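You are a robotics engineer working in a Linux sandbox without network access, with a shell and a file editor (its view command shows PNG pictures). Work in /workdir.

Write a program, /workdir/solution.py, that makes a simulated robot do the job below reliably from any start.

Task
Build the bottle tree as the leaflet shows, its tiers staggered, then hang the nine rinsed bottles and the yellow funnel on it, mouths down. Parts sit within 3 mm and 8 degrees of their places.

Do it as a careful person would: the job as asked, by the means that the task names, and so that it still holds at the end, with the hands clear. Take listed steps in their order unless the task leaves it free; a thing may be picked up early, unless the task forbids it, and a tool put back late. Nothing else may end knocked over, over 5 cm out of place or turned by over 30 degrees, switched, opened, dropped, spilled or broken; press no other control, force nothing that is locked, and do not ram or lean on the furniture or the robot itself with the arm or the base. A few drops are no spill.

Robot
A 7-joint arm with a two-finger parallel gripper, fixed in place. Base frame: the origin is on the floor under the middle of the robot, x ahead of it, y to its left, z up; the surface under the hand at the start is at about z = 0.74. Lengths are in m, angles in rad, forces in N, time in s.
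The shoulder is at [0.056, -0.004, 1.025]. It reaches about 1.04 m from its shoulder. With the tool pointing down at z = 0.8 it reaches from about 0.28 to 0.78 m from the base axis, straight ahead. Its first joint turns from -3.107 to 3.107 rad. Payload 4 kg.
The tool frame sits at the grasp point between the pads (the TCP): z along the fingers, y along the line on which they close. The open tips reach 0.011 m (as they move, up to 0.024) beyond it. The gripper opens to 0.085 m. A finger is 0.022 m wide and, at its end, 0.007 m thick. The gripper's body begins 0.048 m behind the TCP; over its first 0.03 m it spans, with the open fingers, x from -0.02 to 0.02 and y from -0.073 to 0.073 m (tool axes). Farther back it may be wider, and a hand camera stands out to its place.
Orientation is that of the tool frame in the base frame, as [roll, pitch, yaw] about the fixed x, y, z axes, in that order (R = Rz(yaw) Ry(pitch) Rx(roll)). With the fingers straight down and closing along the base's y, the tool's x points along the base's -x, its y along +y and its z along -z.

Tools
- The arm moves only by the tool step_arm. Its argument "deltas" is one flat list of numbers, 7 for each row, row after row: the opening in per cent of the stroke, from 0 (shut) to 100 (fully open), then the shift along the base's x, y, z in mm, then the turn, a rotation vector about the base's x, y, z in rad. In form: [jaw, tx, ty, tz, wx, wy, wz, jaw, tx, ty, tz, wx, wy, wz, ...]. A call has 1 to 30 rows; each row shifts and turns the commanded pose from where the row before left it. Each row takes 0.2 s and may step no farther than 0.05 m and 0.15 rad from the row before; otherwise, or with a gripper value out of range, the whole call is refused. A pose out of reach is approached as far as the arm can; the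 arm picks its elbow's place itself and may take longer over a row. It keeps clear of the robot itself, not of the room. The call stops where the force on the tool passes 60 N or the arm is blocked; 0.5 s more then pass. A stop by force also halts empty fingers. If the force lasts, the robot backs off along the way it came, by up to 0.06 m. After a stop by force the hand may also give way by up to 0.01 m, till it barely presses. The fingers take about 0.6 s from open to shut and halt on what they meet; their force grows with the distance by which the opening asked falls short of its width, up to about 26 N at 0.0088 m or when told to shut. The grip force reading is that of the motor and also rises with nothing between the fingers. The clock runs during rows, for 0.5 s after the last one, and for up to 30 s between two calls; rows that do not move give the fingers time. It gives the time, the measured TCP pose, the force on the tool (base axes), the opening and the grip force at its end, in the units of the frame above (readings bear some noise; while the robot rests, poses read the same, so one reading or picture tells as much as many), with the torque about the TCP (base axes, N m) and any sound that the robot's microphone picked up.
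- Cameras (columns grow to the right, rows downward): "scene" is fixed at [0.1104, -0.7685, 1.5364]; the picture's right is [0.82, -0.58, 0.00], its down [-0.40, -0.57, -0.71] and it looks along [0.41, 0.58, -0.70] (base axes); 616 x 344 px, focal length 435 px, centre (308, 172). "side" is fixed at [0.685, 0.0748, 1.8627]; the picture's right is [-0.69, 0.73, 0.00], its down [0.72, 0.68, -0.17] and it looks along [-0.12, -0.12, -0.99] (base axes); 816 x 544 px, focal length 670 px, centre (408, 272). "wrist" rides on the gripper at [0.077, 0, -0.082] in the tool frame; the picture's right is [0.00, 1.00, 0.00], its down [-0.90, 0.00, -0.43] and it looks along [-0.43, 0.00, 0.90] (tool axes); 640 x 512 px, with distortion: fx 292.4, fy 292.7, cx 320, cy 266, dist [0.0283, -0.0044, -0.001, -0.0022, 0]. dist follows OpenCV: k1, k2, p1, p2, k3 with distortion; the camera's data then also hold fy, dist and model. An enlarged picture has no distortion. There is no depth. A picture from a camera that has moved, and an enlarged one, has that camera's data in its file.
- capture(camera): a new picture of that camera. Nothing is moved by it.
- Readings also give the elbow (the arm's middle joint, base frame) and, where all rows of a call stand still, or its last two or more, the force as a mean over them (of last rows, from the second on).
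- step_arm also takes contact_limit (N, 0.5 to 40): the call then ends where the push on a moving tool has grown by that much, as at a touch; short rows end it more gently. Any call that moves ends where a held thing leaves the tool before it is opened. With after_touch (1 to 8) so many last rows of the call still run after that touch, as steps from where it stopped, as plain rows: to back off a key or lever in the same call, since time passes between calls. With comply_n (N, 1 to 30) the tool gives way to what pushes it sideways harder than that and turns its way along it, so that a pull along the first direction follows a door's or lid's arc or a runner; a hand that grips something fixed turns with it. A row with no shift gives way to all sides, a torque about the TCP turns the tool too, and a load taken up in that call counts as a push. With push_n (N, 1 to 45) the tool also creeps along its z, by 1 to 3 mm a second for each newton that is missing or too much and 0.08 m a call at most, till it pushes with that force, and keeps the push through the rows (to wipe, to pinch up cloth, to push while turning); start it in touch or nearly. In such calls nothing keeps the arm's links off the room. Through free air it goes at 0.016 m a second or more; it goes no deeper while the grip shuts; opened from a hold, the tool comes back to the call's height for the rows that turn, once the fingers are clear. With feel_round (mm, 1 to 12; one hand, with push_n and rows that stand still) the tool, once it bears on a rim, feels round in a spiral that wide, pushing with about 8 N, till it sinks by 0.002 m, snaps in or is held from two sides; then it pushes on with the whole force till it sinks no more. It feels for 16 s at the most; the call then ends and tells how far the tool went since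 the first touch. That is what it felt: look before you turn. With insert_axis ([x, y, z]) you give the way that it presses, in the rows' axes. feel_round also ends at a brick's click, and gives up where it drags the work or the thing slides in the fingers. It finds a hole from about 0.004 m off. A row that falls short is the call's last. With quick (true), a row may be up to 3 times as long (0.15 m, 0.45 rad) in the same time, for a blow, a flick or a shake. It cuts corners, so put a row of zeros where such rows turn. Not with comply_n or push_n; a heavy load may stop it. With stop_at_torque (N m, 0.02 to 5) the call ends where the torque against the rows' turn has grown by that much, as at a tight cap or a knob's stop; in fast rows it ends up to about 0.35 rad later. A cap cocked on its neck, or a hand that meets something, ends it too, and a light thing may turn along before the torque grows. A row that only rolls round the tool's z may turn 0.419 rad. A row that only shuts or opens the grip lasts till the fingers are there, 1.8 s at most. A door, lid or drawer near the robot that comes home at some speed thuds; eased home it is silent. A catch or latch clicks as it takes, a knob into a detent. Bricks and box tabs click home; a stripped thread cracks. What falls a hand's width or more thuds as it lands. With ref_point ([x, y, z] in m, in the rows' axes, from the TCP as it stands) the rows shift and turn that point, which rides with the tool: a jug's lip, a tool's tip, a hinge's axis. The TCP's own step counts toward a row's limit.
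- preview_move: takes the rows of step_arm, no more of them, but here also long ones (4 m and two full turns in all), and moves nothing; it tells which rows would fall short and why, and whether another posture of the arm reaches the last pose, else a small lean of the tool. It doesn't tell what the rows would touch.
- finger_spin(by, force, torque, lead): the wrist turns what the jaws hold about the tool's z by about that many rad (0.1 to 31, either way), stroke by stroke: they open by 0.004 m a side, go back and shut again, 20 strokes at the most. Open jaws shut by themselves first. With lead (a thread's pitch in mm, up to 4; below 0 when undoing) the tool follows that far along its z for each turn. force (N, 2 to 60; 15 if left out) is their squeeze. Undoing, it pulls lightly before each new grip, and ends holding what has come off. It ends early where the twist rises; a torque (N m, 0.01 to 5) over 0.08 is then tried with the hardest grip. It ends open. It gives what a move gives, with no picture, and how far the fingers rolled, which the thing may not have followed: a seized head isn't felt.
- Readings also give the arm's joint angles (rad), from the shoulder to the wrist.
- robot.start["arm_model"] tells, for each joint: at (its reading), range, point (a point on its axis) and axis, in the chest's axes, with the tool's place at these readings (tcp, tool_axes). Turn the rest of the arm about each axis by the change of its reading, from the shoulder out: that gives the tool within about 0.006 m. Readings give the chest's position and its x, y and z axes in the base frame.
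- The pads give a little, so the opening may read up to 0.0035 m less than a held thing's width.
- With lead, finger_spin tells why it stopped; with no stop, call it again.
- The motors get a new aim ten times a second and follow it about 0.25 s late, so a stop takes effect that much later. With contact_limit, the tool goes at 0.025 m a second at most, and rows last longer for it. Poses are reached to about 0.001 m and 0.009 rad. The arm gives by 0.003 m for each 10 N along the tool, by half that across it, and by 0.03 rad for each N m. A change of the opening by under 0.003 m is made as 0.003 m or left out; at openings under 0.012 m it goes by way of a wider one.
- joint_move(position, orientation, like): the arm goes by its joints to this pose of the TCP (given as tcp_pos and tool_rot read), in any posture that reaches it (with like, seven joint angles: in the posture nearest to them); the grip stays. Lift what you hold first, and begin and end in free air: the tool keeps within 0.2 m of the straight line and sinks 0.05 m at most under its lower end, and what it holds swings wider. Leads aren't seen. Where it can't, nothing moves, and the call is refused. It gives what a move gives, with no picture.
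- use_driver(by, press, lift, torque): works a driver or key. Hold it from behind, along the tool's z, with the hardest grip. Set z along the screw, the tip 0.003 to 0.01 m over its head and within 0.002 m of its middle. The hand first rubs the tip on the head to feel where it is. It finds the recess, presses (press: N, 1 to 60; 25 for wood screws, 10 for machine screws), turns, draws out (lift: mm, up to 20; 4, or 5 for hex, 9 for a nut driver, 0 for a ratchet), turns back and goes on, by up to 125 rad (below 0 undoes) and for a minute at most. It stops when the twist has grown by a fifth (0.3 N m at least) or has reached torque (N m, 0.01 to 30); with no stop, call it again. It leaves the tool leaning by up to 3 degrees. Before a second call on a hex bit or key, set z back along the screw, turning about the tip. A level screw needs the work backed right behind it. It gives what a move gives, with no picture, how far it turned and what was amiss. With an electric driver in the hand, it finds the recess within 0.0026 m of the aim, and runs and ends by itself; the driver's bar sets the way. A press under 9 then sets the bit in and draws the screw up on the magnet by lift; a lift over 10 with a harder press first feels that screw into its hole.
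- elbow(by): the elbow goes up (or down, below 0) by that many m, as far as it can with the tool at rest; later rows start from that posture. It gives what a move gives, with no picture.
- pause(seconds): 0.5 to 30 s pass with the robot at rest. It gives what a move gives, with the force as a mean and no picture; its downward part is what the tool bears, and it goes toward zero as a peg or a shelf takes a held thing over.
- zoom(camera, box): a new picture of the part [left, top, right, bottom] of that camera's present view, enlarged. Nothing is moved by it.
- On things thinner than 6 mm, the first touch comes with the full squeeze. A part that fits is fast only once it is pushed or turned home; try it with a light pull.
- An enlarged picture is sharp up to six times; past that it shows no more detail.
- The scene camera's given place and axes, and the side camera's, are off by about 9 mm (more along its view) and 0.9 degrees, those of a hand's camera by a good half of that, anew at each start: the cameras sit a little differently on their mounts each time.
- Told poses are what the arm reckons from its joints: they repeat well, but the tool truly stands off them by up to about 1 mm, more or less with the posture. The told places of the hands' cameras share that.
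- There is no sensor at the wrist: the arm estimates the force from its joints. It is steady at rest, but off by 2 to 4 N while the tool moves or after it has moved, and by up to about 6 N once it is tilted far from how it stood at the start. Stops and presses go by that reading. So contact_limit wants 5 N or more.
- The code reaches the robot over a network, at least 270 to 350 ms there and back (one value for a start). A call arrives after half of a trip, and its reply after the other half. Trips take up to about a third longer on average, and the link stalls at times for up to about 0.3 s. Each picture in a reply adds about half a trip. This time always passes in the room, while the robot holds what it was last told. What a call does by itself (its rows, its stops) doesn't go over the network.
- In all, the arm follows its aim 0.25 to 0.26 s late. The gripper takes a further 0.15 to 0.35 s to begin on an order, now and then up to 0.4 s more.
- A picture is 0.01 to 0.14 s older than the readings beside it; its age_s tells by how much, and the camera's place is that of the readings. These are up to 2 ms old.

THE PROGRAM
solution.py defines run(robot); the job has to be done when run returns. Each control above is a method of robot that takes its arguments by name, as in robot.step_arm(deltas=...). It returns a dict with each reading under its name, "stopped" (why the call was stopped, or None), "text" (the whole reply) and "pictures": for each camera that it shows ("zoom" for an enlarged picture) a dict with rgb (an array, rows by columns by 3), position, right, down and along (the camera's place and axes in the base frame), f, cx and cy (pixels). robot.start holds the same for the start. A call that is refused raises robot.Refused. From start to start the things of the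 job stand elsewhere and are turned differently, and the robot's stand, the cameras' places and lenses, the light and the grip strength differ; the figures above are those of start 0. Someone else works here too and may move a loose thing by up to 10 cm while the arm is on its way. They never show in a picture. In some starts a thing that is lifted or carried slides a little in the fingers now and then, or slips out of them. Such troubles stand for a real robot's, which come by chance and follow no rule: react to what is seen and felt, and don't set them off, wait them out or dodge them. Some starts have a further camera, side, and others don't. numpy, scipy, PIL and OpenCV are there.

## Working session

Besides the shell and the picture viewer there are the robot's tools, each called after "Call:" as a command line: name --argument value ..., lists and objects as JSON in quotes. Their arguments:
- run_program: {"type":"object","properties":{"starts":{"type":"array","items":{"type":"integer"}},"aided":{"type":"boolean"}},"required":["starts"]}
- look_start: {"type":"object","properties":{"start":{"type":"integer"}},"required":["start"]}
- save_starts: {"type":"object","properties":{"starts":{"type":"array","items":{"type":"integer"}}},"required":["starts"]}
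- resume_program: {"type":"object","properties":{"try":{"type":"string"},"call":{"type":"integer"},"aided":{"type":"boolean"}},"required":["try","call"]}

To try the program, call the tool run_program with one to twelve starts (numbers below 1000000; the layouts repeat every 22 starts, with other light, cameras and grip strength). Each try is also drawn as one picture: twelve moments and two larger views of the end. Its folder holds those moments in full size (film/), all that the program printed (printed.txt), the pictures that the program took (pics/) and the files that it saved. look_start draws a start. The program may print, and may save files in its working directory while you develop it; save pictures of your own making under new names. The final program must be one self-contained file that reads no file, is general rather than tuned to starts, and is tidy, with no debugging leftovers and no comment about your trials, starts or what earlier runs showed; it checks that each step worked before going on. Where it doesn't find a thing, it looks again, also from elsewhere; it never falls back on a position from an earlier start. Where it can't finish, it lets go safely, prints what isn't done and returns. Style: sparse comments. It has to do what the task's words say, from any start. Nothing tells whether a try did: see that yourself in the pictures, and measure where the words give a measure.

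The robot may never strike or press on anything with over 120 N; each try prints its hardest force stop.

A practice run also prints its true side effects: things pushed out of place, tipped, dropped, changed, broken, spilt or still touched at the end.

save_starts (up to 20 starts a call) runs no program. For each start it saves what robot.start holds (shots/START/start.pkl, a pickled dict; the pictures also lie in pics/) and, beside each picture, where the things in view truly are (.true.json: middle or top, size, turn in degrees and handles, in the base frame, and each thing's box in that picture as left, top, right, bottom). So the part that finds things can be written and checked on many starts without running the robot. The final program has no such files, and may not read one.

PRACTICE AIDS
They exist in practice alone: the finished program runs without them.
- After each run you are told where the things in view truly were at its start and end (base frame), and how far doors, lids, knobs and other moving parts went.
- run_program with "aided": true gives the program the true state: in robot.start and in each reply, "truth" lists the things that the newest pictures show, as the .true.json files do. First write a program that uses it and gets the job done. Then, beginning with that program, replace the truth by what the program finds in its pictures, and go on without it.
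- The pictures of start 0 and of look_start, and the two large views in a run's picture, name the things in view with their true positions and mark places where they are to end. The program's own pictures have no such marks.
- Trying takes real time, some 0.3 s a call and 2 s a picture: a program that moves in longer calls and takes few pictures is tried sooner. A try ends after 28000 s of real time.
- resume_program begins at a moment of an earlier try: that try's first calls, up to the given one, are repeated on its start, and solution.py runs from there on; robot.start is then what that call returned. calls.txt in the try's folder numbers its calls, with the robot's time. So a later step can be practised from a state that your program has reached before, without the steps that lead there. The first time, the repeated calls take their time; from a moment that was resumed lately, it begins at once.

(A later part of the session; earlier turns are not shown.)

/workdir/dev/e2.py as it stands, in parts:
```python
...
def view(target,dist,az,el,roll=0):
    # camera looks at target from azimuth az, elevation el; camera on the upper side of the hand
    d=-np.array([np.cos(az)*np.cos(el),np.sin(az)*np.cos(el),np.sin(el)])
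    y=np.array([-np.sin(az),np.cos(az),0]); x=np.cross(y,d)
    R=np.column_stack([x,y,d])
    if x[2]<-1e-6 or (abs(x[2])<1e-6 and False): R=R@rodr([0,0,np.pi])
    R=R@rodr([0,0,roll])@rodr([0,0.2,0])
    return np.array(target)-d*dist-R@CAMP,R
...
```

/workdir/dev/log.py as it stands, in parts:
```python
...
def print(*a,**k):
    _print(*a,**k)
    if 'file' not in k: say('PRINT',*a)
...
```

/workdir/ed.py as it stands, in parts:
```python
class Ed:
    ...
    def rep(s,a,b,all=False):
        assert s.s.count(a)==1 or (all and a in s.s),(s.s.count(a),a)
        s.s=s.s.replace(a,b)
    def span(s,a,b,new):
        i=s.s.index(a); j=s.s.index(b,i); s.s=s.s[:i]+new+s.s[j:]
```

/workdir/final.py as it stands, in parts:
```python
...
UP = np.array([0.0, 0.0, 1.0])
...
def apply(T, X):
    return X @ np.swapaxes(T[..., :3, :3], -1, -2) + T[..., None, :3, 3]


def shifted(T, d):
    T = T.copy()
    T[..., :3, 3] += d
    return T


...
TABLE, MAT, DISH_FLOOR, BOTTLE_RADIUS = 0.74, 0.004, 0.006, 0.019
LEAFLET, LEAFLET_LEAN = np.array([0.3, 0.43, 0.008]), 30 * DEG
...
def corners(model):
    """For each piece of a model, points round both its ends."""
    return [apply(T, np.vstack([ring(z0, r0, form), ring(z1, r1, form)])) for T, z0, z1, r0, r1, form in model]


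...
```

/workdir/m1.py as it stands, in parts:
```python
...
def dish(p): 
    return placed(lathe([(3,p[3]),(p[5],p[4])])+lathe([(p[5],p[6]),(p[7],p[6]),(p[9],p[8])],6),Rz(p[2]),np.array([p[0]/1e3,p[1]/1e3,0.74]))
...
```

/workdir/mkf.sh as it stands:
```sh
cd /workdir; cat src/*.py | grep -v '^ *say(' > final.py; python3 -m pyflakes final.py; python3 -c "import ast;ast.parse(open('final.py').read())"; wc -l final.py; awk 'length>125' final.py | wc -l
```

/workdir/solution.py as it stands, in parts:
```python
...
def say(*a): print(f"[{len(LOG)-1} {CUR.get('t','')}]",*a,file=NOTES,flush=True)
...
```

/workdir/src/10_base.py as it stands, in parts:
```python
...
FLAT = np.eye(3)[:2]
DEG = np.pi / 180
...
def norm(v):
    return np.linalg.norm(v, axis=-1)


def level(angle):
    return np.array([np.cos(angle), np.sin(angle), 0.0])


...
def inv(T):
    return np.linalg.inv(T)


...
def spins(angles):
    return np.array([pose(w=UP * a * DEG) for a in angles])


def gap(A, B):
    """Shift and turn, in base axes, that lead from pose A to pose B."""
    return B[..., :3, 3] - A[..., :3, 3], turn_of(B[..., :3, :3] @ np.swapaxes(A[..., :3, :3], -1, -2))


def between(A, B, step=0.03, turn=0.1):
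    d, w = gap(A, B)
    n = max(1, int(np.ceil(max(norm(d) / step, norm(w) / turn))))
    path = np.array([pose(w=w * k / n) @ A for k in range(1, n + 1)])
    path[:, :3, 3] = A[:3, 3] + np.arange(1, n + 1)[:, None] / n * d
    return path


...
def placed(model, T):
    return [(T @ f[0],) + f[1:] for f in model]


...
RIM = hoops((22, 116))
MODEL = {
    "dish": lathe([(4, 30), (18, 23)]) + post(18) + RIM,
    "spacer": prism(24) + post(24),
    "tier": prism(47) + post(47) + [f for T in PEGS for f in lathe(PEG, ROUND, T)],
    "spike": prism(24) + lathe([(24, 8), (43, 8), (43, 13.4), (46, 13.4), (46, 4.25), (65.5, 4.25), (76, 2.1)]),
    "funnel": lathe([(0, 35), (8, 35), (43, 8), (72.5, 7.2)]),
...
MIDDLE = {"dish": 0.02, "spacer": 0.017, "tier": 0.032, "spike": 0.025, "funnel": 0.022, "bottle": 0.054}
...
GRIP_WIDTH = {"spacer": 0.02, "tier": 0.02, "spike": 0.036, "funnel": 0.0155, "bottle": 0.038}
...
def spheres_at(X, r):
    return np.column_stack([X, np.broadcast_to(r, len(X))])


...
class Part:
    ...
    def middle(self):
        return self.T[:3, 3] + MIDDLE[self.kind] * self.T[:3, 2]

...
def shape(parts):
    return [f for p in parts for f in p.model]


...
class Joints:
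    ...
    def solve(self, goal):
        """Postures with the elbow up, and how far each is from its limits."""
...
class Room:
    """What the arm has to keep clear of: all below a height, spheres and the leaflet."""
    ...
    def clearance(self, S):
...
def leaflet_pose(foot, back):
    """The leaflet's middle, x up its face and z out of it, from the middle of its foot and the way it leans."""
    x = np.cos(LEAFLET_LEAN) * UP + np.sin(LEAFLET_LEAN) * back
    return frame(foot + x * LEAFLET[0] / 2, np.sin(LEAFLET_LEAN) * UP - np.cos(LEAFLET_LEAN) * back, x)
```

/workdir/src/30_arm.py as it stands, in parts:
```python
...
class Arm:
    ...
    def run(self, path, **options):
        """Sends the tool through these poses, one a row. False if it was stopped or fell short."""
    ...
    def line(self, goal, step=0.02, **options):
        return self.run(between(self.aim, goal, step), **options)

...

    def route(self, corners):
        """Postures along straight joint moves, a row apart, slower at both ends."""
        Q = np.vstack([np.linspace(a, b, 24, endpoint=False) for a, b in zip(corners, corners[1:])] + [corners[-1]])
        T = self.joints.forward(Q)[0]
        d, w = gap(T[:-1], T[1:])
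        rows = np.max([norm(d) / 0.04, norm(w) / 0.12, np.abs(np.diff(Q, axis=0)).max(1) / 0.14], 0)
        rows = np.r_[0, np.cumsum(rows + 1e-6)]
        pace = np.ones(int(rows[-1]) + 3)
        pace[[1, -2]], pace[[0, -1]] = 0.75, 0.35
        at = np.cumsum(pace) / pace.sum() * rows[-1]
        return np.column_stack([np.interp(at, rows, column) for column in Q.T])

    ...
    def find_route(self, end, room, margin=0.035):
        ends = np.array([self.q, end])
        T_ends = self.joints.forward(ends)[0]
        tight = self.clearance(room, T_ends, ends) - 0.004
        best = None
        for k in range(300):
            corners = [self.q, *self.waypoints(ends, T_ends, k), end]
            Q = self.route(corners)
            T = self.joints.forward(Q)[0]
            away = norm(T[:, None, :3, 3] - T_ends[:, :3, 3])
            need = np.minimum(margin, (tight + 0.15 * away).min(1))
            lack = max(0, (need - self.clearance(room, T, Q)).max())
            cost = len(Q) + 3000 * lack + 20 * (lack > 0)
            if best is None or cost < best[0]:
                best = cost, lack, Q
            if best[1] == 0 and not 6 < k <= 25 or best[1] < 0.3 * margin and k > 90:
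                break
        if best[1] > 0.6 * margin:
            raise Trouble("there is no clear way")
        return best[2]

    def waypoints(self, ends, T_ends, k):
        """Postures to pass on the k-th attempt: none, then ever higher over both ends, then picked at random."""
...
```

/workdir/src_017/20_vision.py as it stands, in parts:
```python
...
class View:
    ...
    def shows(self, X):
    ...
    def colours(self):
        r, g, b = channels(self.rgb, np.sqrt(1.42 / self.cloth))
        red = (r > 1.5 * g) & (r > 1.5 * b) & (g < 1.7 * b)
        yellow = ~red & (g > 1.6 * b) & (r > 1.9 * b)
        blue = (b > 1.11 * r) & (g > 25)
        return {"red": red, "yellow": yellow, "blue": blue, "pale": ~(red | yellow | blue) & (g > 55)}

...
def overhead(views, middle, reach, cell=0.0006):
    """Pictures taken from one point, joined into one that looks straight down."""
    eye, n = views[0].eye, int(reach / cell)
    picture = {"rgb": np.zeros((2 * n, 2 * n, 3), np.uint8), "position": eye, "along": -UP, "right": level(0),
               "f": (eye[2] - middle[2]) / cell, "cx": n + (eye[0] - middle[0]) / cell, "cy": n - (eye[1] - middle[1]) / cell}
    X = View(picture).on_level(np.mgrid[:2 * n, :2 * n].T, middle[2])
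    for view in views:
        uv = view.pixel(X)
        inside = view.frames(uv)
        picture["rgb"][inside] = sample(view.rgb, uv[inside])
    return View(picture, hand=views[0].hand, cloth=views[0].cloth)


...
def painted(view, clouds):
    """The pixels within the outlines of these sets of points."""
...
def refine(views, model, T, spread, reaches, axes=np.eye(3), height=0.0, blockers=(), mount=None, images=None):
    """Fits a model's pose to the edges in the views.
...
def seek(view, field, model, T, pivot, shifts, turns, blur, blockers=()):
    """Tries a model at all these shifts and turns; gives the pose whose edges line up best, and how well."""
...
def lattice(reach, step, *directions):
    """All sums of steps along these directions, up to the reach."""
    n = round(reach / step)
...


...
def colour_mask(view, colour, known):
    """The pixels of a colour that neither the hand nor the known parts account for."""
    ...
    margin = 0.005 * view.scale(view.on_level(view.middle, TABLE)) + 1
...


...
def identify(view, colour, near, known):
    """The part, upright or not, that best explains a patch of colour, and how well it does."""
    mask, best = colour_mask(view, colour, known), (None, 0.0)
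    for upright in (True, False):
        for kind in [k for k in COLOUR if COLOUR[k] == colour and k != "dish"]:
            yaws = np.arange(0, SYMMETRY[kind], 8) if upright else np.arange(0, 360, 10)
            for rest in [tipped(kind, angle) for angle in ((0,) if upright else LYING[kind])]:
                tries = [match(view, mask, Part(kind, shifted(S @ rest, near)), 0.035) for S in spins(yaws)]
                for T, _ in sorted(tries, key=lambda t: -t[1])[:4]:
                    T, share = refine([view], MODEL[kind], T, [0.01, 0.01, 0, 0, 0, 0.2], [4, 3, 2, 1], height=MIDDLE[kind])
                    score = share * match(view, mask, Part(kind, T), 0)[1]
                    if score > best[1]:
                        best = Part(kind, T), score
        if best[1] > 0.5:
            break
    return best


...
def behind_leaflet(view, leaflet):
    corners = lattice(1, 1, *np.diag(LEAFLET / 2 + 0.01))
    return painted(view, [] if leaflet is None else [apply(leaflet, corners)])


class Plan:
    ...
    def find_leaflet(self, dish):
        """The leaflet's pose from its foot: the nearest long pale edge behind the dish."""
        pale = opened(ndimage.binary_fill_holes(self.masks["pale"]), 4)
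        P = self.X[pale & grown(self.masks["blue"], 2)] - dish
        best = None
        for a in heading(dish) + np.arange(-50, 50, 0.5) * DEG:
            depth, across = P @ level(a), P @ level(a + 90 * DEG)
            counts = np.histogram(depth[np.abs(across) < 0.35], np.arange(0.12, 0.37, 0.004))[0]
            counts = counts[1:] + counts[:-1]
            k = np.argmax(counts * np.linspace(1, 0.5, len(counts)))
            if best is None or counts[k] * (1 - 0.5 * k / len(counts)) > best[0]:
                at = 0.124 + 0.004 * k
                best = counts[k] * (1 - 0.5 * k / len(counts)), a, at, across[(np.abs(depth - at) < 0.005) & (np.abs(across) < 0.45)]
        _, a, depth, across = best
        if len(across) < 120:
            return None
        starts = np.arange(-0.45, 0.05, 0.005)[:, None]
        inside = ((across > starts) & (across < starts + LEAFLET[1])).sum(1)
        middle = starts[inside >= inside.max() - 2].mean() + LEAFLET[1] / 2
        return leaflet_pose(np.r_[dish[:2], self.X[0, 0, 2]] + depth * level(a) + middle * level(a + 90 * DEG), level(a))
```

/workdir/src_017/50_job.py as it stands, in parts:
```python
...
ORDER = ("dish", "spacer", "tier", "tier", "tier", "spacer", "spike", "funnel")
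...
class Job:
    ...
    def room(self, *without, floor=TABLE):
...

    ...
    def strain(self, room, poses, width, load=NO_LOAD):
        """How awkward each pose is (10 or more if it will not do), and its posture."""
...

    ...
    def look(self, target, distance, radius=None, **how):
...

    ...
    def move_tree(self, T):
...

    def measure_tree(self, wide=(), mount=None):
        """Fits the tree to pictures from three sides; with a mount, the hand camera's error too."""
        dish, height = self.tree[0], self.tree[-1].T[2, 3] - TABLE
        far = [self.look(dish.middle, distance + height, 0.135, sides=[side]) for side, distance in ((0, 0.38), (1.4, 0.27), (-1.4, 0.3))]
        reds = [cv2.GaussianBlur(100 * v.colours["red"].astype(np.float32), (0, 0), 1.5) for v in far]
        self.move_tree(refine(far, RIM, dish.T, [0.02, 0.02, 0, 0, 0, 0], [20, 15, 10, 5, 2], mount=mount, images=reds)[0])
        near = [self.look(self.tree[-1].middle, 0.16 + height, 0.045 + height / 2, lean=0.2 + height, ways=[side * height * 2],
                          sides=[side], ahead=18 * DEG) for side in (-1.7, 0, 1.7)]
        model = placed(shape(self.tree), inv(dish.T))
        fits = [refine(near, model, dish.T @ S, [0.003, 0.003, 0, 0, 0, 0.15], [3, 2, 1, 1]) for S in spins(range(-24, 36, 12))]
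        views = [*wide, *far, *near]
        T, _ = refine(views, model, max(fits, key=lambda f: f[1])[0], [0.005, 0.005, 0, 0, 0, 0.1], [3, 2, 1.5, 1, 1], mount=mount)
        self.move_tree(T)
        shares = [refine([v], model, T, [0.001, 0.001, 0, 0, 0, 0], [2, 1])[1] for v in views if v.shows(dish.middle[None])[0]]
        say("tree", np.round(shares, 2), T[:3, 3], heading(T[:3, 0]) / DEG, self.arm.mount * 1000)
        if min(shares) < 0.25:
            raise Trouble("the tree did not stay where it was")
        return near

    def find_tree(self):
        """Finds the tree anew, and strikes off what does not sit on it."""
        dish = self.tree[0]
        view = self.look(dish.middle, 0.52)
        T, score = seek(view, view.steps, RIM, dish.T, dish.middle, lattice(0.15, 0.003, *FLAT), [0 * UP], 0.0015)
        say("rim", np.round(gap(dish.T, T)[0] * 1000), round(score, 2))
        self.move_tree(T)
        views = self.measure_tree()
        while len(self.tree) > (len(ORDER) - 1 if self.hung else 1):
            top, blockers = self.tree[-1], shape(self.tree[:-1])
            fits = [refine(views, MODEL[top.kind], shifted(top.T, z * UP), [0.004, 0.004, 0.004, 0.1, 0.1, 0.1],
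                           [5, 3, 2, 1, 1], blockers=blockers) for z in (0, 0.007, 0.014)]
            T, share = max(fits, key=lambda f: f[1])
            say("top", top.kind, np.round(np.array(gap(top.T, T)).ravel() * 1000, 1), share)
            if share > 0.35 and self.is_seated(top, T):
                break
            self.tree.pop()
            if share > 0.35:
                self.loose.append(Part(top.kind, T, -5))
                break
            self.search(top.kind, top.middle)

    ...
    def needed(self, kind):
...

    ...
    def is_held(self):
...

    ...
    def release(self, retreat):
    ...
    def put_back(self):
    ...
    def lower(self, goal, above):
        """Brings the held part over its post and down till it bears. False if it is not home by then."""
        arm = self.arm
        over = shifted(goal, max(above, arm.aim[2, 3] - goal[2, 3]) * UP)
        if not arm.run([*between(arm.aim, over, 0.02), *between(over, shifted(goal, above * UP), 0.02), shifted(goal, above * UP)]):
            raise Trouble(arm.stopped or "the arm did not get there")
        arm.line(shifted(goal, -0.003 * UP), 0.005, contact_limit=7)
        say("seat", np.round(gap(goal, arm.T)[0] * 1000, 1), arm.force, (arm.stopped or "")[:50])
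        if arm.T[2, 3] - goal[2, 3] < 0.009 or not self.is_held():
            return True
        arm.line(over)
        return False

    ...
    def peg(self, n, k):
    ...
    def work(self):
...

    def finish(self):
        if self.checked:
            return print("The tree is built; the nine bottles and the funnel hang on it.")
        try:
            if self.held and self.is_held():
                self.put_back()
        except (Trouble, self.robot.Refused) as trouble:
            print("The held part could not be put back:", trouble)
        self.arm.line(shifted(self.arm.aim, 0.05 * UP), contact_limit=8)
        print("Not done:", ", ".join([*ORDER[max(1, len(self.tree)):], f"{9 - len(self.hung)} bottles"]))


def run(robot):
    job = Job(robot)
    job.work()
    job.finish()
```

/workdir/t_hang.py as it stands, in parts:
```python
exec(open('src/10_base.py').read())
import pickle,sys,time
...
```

```bash
cd /workdir && python3 - <<'EOF'
from ed import Ed
with Ed('50_job.py') as e:
    e.span("    def finish(self):","def run(robot):",'''    def finish(self):
        if self.checked:
            print("The tree is built; the nine bottles and the funnel hang on it.")
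            return
        left = [*ORDER[max(1, len(self.tree)):], *[f"{self.needed('bottle')} of the bottles"] * (len(self.hung) < 9)]
        print("Not done:", ", ".join(left) or "the last check")
        arm = self.arm
        if self.held and self.is_held():
            try:
                self.put_back()
            except (Trouble, self.robot.Refused) as trouble:
                print("Setting the held part down on the spot:", trouble)
                arm.line(shifted(arm.aim, (TABLE - arm.aim[2, 3]) * UP), 0.005, contact_limit=6)
        if self.held:
            self.release(0.05)
        arm.line(shifted(arm.aim, 0.05 * UP), contact_limit=8)


''')
    e.rep('''    job.work()
    job.finish()
''','''    try:
        job.work()
    finally:
        job.finish()
''')
with Ed('20_vision.py') as e:
    e.rep('''    corners = lattice(1, 1, *np.diag(LEAFLET / 2 + 0.01))
    return painted(view, [] if leaflet is None else [apply(leaflet, corners)])''','''    box = lattice(1, 1, *np.diag(LEAFLET / 2 + 0.01))
    return painted(view, [] if leaflet is None else [apply(leaflet, box)])''')
with Ed('30_arm.py') as e:
    e.rep('''    def route(self, corners):''','''    def route(self, stops):''')
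    e.rep('''for a, b in zip(corners, corners[1:])] + [corners[-1]])''','''for a, b in zip(stops, stops[1:])] + [stops[-1]])''')
    e.rep('''            corners = [self.q, *self.waypoints(ends, T_ends, k), end]
            Q = self.route(corners)''','''            Q = self.route([self.q, *self.waypoints(ends, T_ends, k), end])''')
EOF
cat > lint.py <<'EOF'
import ast,sys,symtable,builtins,re
s=open('final.py').read(); t=ast.parse(s)
for f in ast.walk(t):
    if isinstance(f,ast.FunctionDef):
        st={n.id for n in ast.walk(f) if isinstance(n,ast.Name) and isinstance(n.ctx,ast.Store)}|{a.arg for a in f.args.args}
        ld={n.id for n in ast.walk(f) if isinstance(n,ast.Name) and isinstance(n.ctx,ast.Load)}
        for x in st-ld-{'_','self'}: print('unused local',f.name,x)
top=symtable.symtable(s,'f','exec'); G={x.get_name() for x in top.get_symbols() if x.is_assigned() or x.is_imported() or x.is_namespace()}
def walk(tb):
    for x in tb.get_symbols():
        if x.is_global() and x.get_name() not in G and not hasattr(builtins,x.get_name()): print('undefined',tb.get_name(),x.get_name())
        if tb.get_type()=='function' and x.is_local() and x.get_name() in G: print('shadow',tb.get_name(),x.get_name())
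    for c in tb.get_children(): walk(c)
walk(top)
for g in G:
    if len(re.findall(r'\b'+g+r'\b',s))<2: print('unused global',g)
for i,l in enumerate(s.splitlines()):
    if len(l)>125: print(i+1,len(l),l.strip()[:150])
EOF
sed -i 's/python3 -m pyflakes final.py/python3 lint.py/' mkf.sh; sh mkf.sh
```

```text
unused local find_tree score
shadow pose T
shadow frame T
shadow inv T
shadow apply T
shadow shifted T
shadow backed T
shadow between k
shadow lathe T
shadow placed model
shadow placed T
shadow placed f
shadow corners model
shadow corners T
shadow beads model
shadow beads T
shadow carried T
shadow __init__ kind
shadow __init__ T
shadow off T
shadow shape f
shadow tipped kind
shadow tipped T
shadow __init__ model
shadow forward k
shadow step T
shadow solve f
shadow genexpr k
shadow clearance k
shadow correct T
shadow edges model
shadow edges T
shadow edges k
shadow hidden model
shadow hidden T
shadow hidden k
shadow visible_edges model
shadow silhouette model
shadow nearest_edges k
shadow genexpr k
shadow refine model
shadow refine T
shadow seek model
shadow seek T
shadow fit_standing model
shadow fit_standing T
shadow fit_lying model
shadow fit_lying T
shadow fit_held model
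shadow fit_held T
shadow lambda f
shadow fit_built model
shadow fit_built T
shadow fit_hung model
shadow fit_hung T
shadow identify kind
shadow identify T
shadow identify k
shadow lying_bottles f
shadow lying_bottles T
shadow lambda f
shadow lambda f
shadow find_leaflet k
shadow aimed T
shadow run k
shadow snap k
shadow clearance T
shadow follow T
shadow route T
shadow by_joints T
shadow find_route k
shadow find_route T
shadow waypoints k
shadow grips kind
shadow grips T
shadow survey T
shadow move_tree T
shadow measure_tree model
shadow measure_tree T
shadow lambda f
shadow find_tree T
shadow lambda f
shadow is_seated T
shadow needed kind
shadow lacks kind
shadow search kind
shadow sight T
shadow lambda f
shadow fetch kind
shadow sight_held T
shadow sight_tree T
shadow put_back kind
shadow put_back k
shadow free_hand kind
shadow seat_poses kind
shadow hover kind
shadow seat_strain kind
shadow stack kind
shadow stack k
shadow check_top T
shadow peg k
shadow sight_tiers model
shadow sight_tiers T
shadow hang k
shadow sagging k
shadow check_bottle k
shadow check_bottle T
shadow check_bottles T
shadow free_pegs k
432 126 "f": (eye[2] - middle[2]) / cell, "cx": n + (eye[0] - middle[0]) / cell, "cy": n - (eye[1] - middle[1]) / cell}
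651 129 aside, _ = seek(view, view.steps, model, here, part.middle, lattice(0.005, 0.001, *view.R.T[:2]), [0 * UP], 0.0005, blockers)
664 132 return seek(view, view.steps, model, T, T[:3, 3], lattice(0.0015, 0.0005, x, y, z), lattice(0.01, 0.01, x, y), 0.0004, blockers)
684 128 _, thick, _, at = cv2.minMaxLoc(cv2.distanceTransform(np.pad(mask, 1).astype(np.uint8), cv2.DIST_L2, 5)[1:-1, 1:-1])
812 133 best = counts[k] * (1 - 0.5 * k / len(counts)), a, at, across[(np.abs(depth - at) < 0.005) & (np.abs(across) < 0.45)]
1104 138 far = [self.look(dish.middle, distance + height, 0.135, sides=[side]) for side, distance in ((0, 0.38), (1.4, 0.27), (-1.4, 0.3))]
1107 127 near = [self.look(self.tree[-1].middle, 0.16 + height, 0.045 + height / 2, lean=0.2 + height, ways=[side * height * 2],
1110 128 fits = [refine(near, model, dish.T @ S, [0.003, 0.003, 0, 0, 0, 0.15], [3, 2, 1, 1]) for S in spins(range(-24, 36, 12))]
1112 131 T, _ = refine(views, model, max(fits, key=lambda f: f[1])[0], [0.005, 0.005, 0, 0, 0, 0.1], [3, 2, 1.5, 1, 1], mount=mount)
1114 127 shares = [refine([v], model, T, [0.001, 0.001, 0, 0, 0, 0], [2, 1])[1] for v in views if v.shows(dish.middle[None])[0]]
1162 132 close = self.look(near + 0.03 * UP, 0.3, 0.11 if colour == "red" else 0.08, lean=0.55, ways=np.arange(-2, 3) * 45 * DEG)
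1191 127 spots = spots[(norm(spots[:, :2]) < 0.9) & (Room(0, [], self.leaflet).clearance(spheres_at(spots, 0)[:, None]) > 0.06)]
1363 132 if not arm.run([*between(arm.aim, over, 0.02), *between(over, shifted(goal, above * UP), 0.02), shifted(goal, above * UP)]):
1448 130 pegs = [key for key, (T, score) in fits.items() if score < 0.28 or norm(T[:3, 3] - self.peg(*key)[:3, 3]) > 0.006]
1517 final.py
14
```

```bash
cd /workdir && sed -i "/print('shadow'/d; s/len(l)>125/len(l)>120/; s/l.strip()\[:150\]/l/" lint.py && sed -i 's/; awk.*//' mkf.sh && sh mkf.sh
```

```text
unused local find_tree score
335 123         nearest = [(cdist(points[k:k + 2000], spheres[:, :3]) - spheres[:, 3]).min(1) for k in range(0, len(points), 2000)]
432 126                "f": (eye[2] - middle[2]) / cell, "cx": n + (eye[0] - middle[0]) / cell, "cy": n - (eye[1] - middle[1]) / cell}
568 125             step = np.linalg.solve(J.T @ (J * w[:, None]) + np.diag(spread ** -2), J.T @ (w * offsets) - moved / spread ** 2)
651 129     aside, _ = seek(view, view.steps, model, here, part.middle, lattice(0.005, 0.001, *view.R.T[:2]), [0 * UP], 0.0005, blockers)
652 123     fits = [refine([view], model, T, [0.001, 0.001, 0.0005, 0, 0, 0], [2, 1, 1], blockers=blockers) for T in (here, aside)]
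664 132     return seek(view, view.steps, model, T, T[:3, 3], lattice(0.0015, 0.0005, x, y, z), lattice(0.01, 0.01, x, y), 0.0004, blockers)
684 128             _, thick, _, at = cv2.minMaxLoc(cv2.distanceTransform(np.pad(mask, 1).astype(np.uint8), cv2.DIST_L2, 5)[1:-1, 1:-1])
716 124                     T, share = refine([view], MODEL[kind], T, [0.01, 0.01, 0, 0, 0, 0.2], [4, 3, 2, 1], height=MIDDLE[kind])
812 133                 best = counts[k] * (1 - 0.5 * k / len(counts)), a, at, across[(np.abs(depth - at) < 0.005) & (np.abs(across) < 0.45)]
819 121         return leaflet_pose(np.r_[dish[:2], self.X[0, 0, 2]] + depth * level(a) + middle * level(a + 90 * DEG), level(a))
980 121             shift = lift * (UP - inward * outward) - back * T_ends[:, :3, 2] + self.random.normal(0, 0.05, (2, 2)) @ FLAT
1104 138         far = [self.look(dish.middle, distance + height, 0.135, sides=[side]) for side, distance in ((0, 0.38), (1.4, 0.27), (-1.4, 0.3))]
1106 123         self.move_tree(refine(far, RIM, dish.T, [0.02, 0.02, 0, 0, 0, 0], [20, 15, 10, 5, 2], mount=mount, images=reds)[0])
1107 127         near = [self.look(self.tree[-1].middle, 0.16 + height, 0.045 + height / 2, lean=0.2 + height, ways=[side * height * 2],
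1110 128         fits = [refine(near, model, dish.T @ S, [0.003, 0.003, 0, 0, 0, 0.15], [3, 2, 1, 1]) for S in spins(range(-24, 36, 12))]
1112 131         T, _ = refine(views, model, max(fits, key=lambda f: f[1])[0], [0.005, 0.005, 0, 0, 0, 0.1], [3, 2, 1.5, 1, 1], mount=mount)
1114 127         shares = [refine([v], model, T, [0.001, 0.001, 0, 0, 0, 0], [2, 1])[1] for v in views if v.shows(dish.middle[None])[0]]
1162 132             close = self.look(near + 0.03 * UP, 0.3, 0.11 if colour == "red" else 0.08, lean=0.55, ways=np.arange(-2, 3) * 45 * DEG)
1191 127         spots = spots[(norm(spots[:, :2]) < 0.9) & (Room(0, [], self.leaflet).clearance(spheres_at(spots, 0)[:, None]) > 0.06)]
1337 123         cost, q = self.strain(self.room() if kind == "tier" else self.room(self.tree[-1]), poses, GRIP_WIDTH[kind] + 0.018)
1363 132         if not arm.run([*between(arm.aim, over, 0.02), *between(over, shifted(goal, above * UP), 0.02), shifted(goal, above * UP)]):
1448 130                 pegs = [key for key, (T, score) in fits.items() if score < 0.28 or norm(T[:3, 3] - self.peg(*key)[:3, 3]) > 0.006]
1517 final.py
```

```bash
cd /workdir && python3 - <<'EOF'
from ed import Ed
with Ed('10_base.py') as e:
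    e.rep('''        nearest = [(cdist(points[k:k + 2000], spheres[:, :3]) - spheres[:, 3]).min(1) for k in range(0, len(points), 2000)]
''','''        batches = np.array_split(points, len(points) // 2000 + 1)
        nearest = [(cdist(batch, spheres[:, :3]) - spheres[:, 3]).min(1) for batch in batches]
''')
with Ed('20_vision.py') as e:
    e.rep('''               "f": (eye[2] - middle[2]) / cell, "cx": n + (eye[0] - middle[0]) / cell, "cy": n - (eye[1] - middle[1]) / cell}''',
'''               "f": offset[2], "cx": n + offset[0], "cy": n - offset[1]}''')
    e.rep('''    eye, n = views[0].eye, int(reach / cell)
''','''    eye, n = views[0].eye, int(reach / cell)
    offset = (eye - middle) / cell
''')
    e.rep('''            step = np.linalg.solve(J.T @ (J * w[:, None]) + np.diag(spread ** -2), J.T @ (w * offsets) - moved / spread ** 2)''',
'''            stiffness = J.T @ (J * w[:, None]) + np.diag(spread ** -2)
            step = np.linalg.solve(stiffness, J.T @ (w * offsets) - moved / spread ** 2)''')
    e.rep('''    aside, _ = seek(view, view.steps, model, here, part.middle, lattice(0.005, 0.001, *view.R.T[:2]), [0 * UP], 0.0005, blockers)
    fits = [refine([view], model, T, [0.001, 0.001, 0.0005, 0, 0, 0], [2, 1, 1], blockers=blockers) for T in (here, aside)]
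''','''    shifts, spread = lattice(0.005, 0.001, *view.R.T[:2]), [0.001, 0.001, 0.0005, 0, 0, 0]
    aside, _ = seek(view, view.steps, model, here, part.middle, shifts, [0 * UP], 0.0005, blockers)
    fits = [refine([view], model, T, spread, [2, 1, 1], blockers=blockers) for T in (here, aside)]
''')
    e.rep('''    return seek(view, view.steps, model, T, T[:3, 3], lattice(0.0015, 0.0005, x, y, z), lattice(0.01, 0.01, x, y), 0.0004, blockers)''',
'''    shifts, turns = lattice(0.0015, 0.0005, x, y, z), lattice(0.01, 0.01, x, y)
    return seek(view, view.steps, model, T, T[:3, 3], shifts, turns, 0.0004, blockers)''')
    e.rep('''            _, thick, _, at = cv2.minMaxLoc(cv2.distanceTransform(np.pad(mask, 1).astype(np.uint8), cv2.DIST_L2, 5)[1:-1, 1:-1])''',
'''            depth = cv2.distanceTransform(np.pad(mask, 1).astype(np.uint8), cv2.DIST_L2, 5)[1:-1, 1:-1]
            _, thick, _, at = cv2.minMaxLoc(depth)''')
    e.rep('''                    T, share = refine([view], MODEL[kind], T, [0.01, 0.01, 0, 0, 0, 0.2], [4, 3, 2, 1], height=MIDDLE[kind])''',
'''                    T, share = refine([view], MODEL[kind], T, spread, [4, 3, 2, 1], height=MIDDLE[kind])''')
    e.rep('''    mask, best = colour_mask(view, colour, known), (None, 0.0)
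''','''    mask, spread, best = colour_mask(view, colour, known), [0.01, 0.01, 0, 0, 0, 0.2], (None, 0.0)
''')
    e.rep('''            if best is None or counts[k] * (1 - 0.5 * k / len(counts)) > best[0]:
                at = 0.124 + 0.004 * k
                best = counts[k] * (1 - 0.5 * k / len(counts)), a, at, across[(np.abs(depth - at) < 0.005) & (np.abs(across) < 0.45)]
''','''            score, at = counts[k] * (1 - 0.5 * k / len(counts)), 0.124 + 0.004 * k
            if best is None or score > best[0]:
                best = score, a, at, across[(np.abs(depth - at) < 0.005) & (np.abs(across) < 0.45)]
''')
    e.rep('''        return leaflet_pose(np.r_[dish[:2], self.X[0, 0, 2]] + depth * level(a) + middle * level(a + 90 * DEG), level(a))''',
'''        foot = np.r_[dish[:2], self.X[0, 0, 2]] + depth * level(a) + middle * level(a + 90 * DEG)
        return leaflet_pose(foot, level(a))''')
with Ed('30_arm.py') as e:
    e.rep('''            shift = lift * (UP - inward * outward) - back * T_ends[:, :3, 2] + self.random.normal(0, 0.05, (2, 2)) @ FLAT''',
'''            sway = self.random.normal(0, 0.05, (2, 2)) @ FLAT
            shift = lift * (UP - inward * outward) - back * T_ends[:, :3, 2] + sway''')
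with Ed('50_job.py') as e:
    e.span('''        far = [self.look(dish.middle, distance + height''','''        say("tree"''',
'''        far = [self.look(dish.middle, distance + height, 0.135, sides=[side])
               for side, distance in ((0, 0.38), (1.4, 0.27), (-1.4, 0.3))]
        reds = [cv2.GaussianBlur(100 * v.colours["red"].astype(np.float32), (0, 0), 1.5) for v in far]
        T, _ = refine(far, RIM, dish.T, [0.02, 0.02, 0, 0, 0, 0], [20, 15, 10, 5, 2], mount=mount, images=reds)
        self.move_tree(T)
        near = [self.look(self.tree[-1].middle, 0.16 + height, 0.045 + height / 2, lean=0.2 + height,
                          ways=[side * height * 2], sides=[side], ahead=18 * DEG) for side in (-1.7, 0, 1.7)]
        model, views = placed(shape(self.tree), inv(dish.T)), [*wide, *far, *near]
        T, _ = max((refine(near, model, dish.T @ S, [0.003, 0.003, 0, 0, 0, 0.15], [3, 2, 1, 1])
                    for S in spins(range(-24, 36, 12))), key=lambda f: f[1])
        T, _ = refine(views, model, T, [0.005, 0.005, 0, 0, 0, 0.1], [3, 2, 1.5, 1, 1], mount=mount)
        self.move_tree(T)
        shares = [refine([v], model, T, [0.001, 0.001, 0, 0, 0, 0], [2, 1])[1]
                  for v in views if v.shows(dish.middle[None])[0]]
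''')
    e.rep('''        T, score = seek(view, view.steps, RIM, dish.T, dish.middle, lattice(0.15, 0.003, *FLAT), [0 * UP], 0.0015)
        say("rim", np.round(gap(dish.T, T)[0] * 1000), round(score, 2))''','''        T, _ = seek(view, view.steps, RIM, dish.T, dish.middle, lattice(0.15, 0.003, *FLAT), [0 * UP], 0.0015)
        say("rim", np.round(gap(dish.T, T)[0] * 1000), round(_, 2))''')
    e.rep('''            close = self.look(near + 0.03 * UP, 0.3, 0.11 if colour == "red" else 0.08, lean=0.55, ways=np.arange(-2, 3) * 45 * DEG)''',
'''            radius = 0.11 if colour == "red" else 0.08
            close = self.look(near + 0.03 * UP, 0.3, radius, lean=0.55, ways=np.arange(-2, 3) * 45 * DEG)''')
    e.rep('''        spots = spots[(norm(spots[:, :2]) < 0.9) & (Room(0, [], self.leaflet).clearance(spheres_at(spots, 0)[:, None]) > 0.06)]''',
'''        clear = Room(0, [], self.leaflet).clearance(spheres_at(spots, 0)[:, None])
        spots = spots[(norm(spots[:, :2]) < 0.9) & (clear > 0.06)]''')
    e.rep('''        cost, q = self.strain(self.room() if kind == "tier" else self.room(self.tree[-1]), poses, GRIP_WIDTH[kind] + 0.018)''',
'''        room = self.room() if kind == "tier" else self.room(self.tree[-1])
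        cost, q = self.strain(room, poses, GRIP_WIDTH[kind] + 0.018)''')
    e.rep('''        over = shifted(goal, max(above, arm.aim[2, 3] - goal[2, 3]) * UP)
        if not arm.run([*between(arm.aim, over, 0.02), *between(over, shifted(goal, above * UP), 0.02), shifted(goal, above * UP)]):''',
'''        over, entry = shifted(goal, max(above, arm.aim[2, 3] - goal[2, 3]) * UP), shifted(goal, above * UP)
        if not arm.run([*between(arm.aim, over, 0.02), *between(over, entry, 0.02), entry]):''')
    e.rep('''                pegs = [key for key, (T, score) in fits.items() if score < 0.28 or norm(T[:3, 3] - self.peg(*key)[:3, 3]) > 0.006]''',
'''                pegs = [key for key, (T, score) in fits.items()
                        if score < 0.28 or norm(T[:3, 3] - self.peg(*key)[:3, 3]) > 0.006]''')
EOF
sh mkf.sh && cp final.py solution.py && grep -n "#" solution.py | cut -c1-130
```

```text
1532 final.py
105:# ---------------------------------------------------------------- the parts
226:# ---------------------------------------------------------------- the arm's shape and joints
351:# ---------------------------------------------------------------- seeing
643:    # A clear bottle's distance is hard to see: a slide counts only if it fits clearly better than none.
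829:# ---------------------------------------------------------------- moving
995:# ---------------------------------------------------------------- planning
1017:# ---------------------------------------------------------------- the job
1073:    # ---- finding things
1214:    # ---- taking a thing and letting go
1331:    # ---- building
1392:    # ---- hanging
1471:    # ---- the whole of it
```

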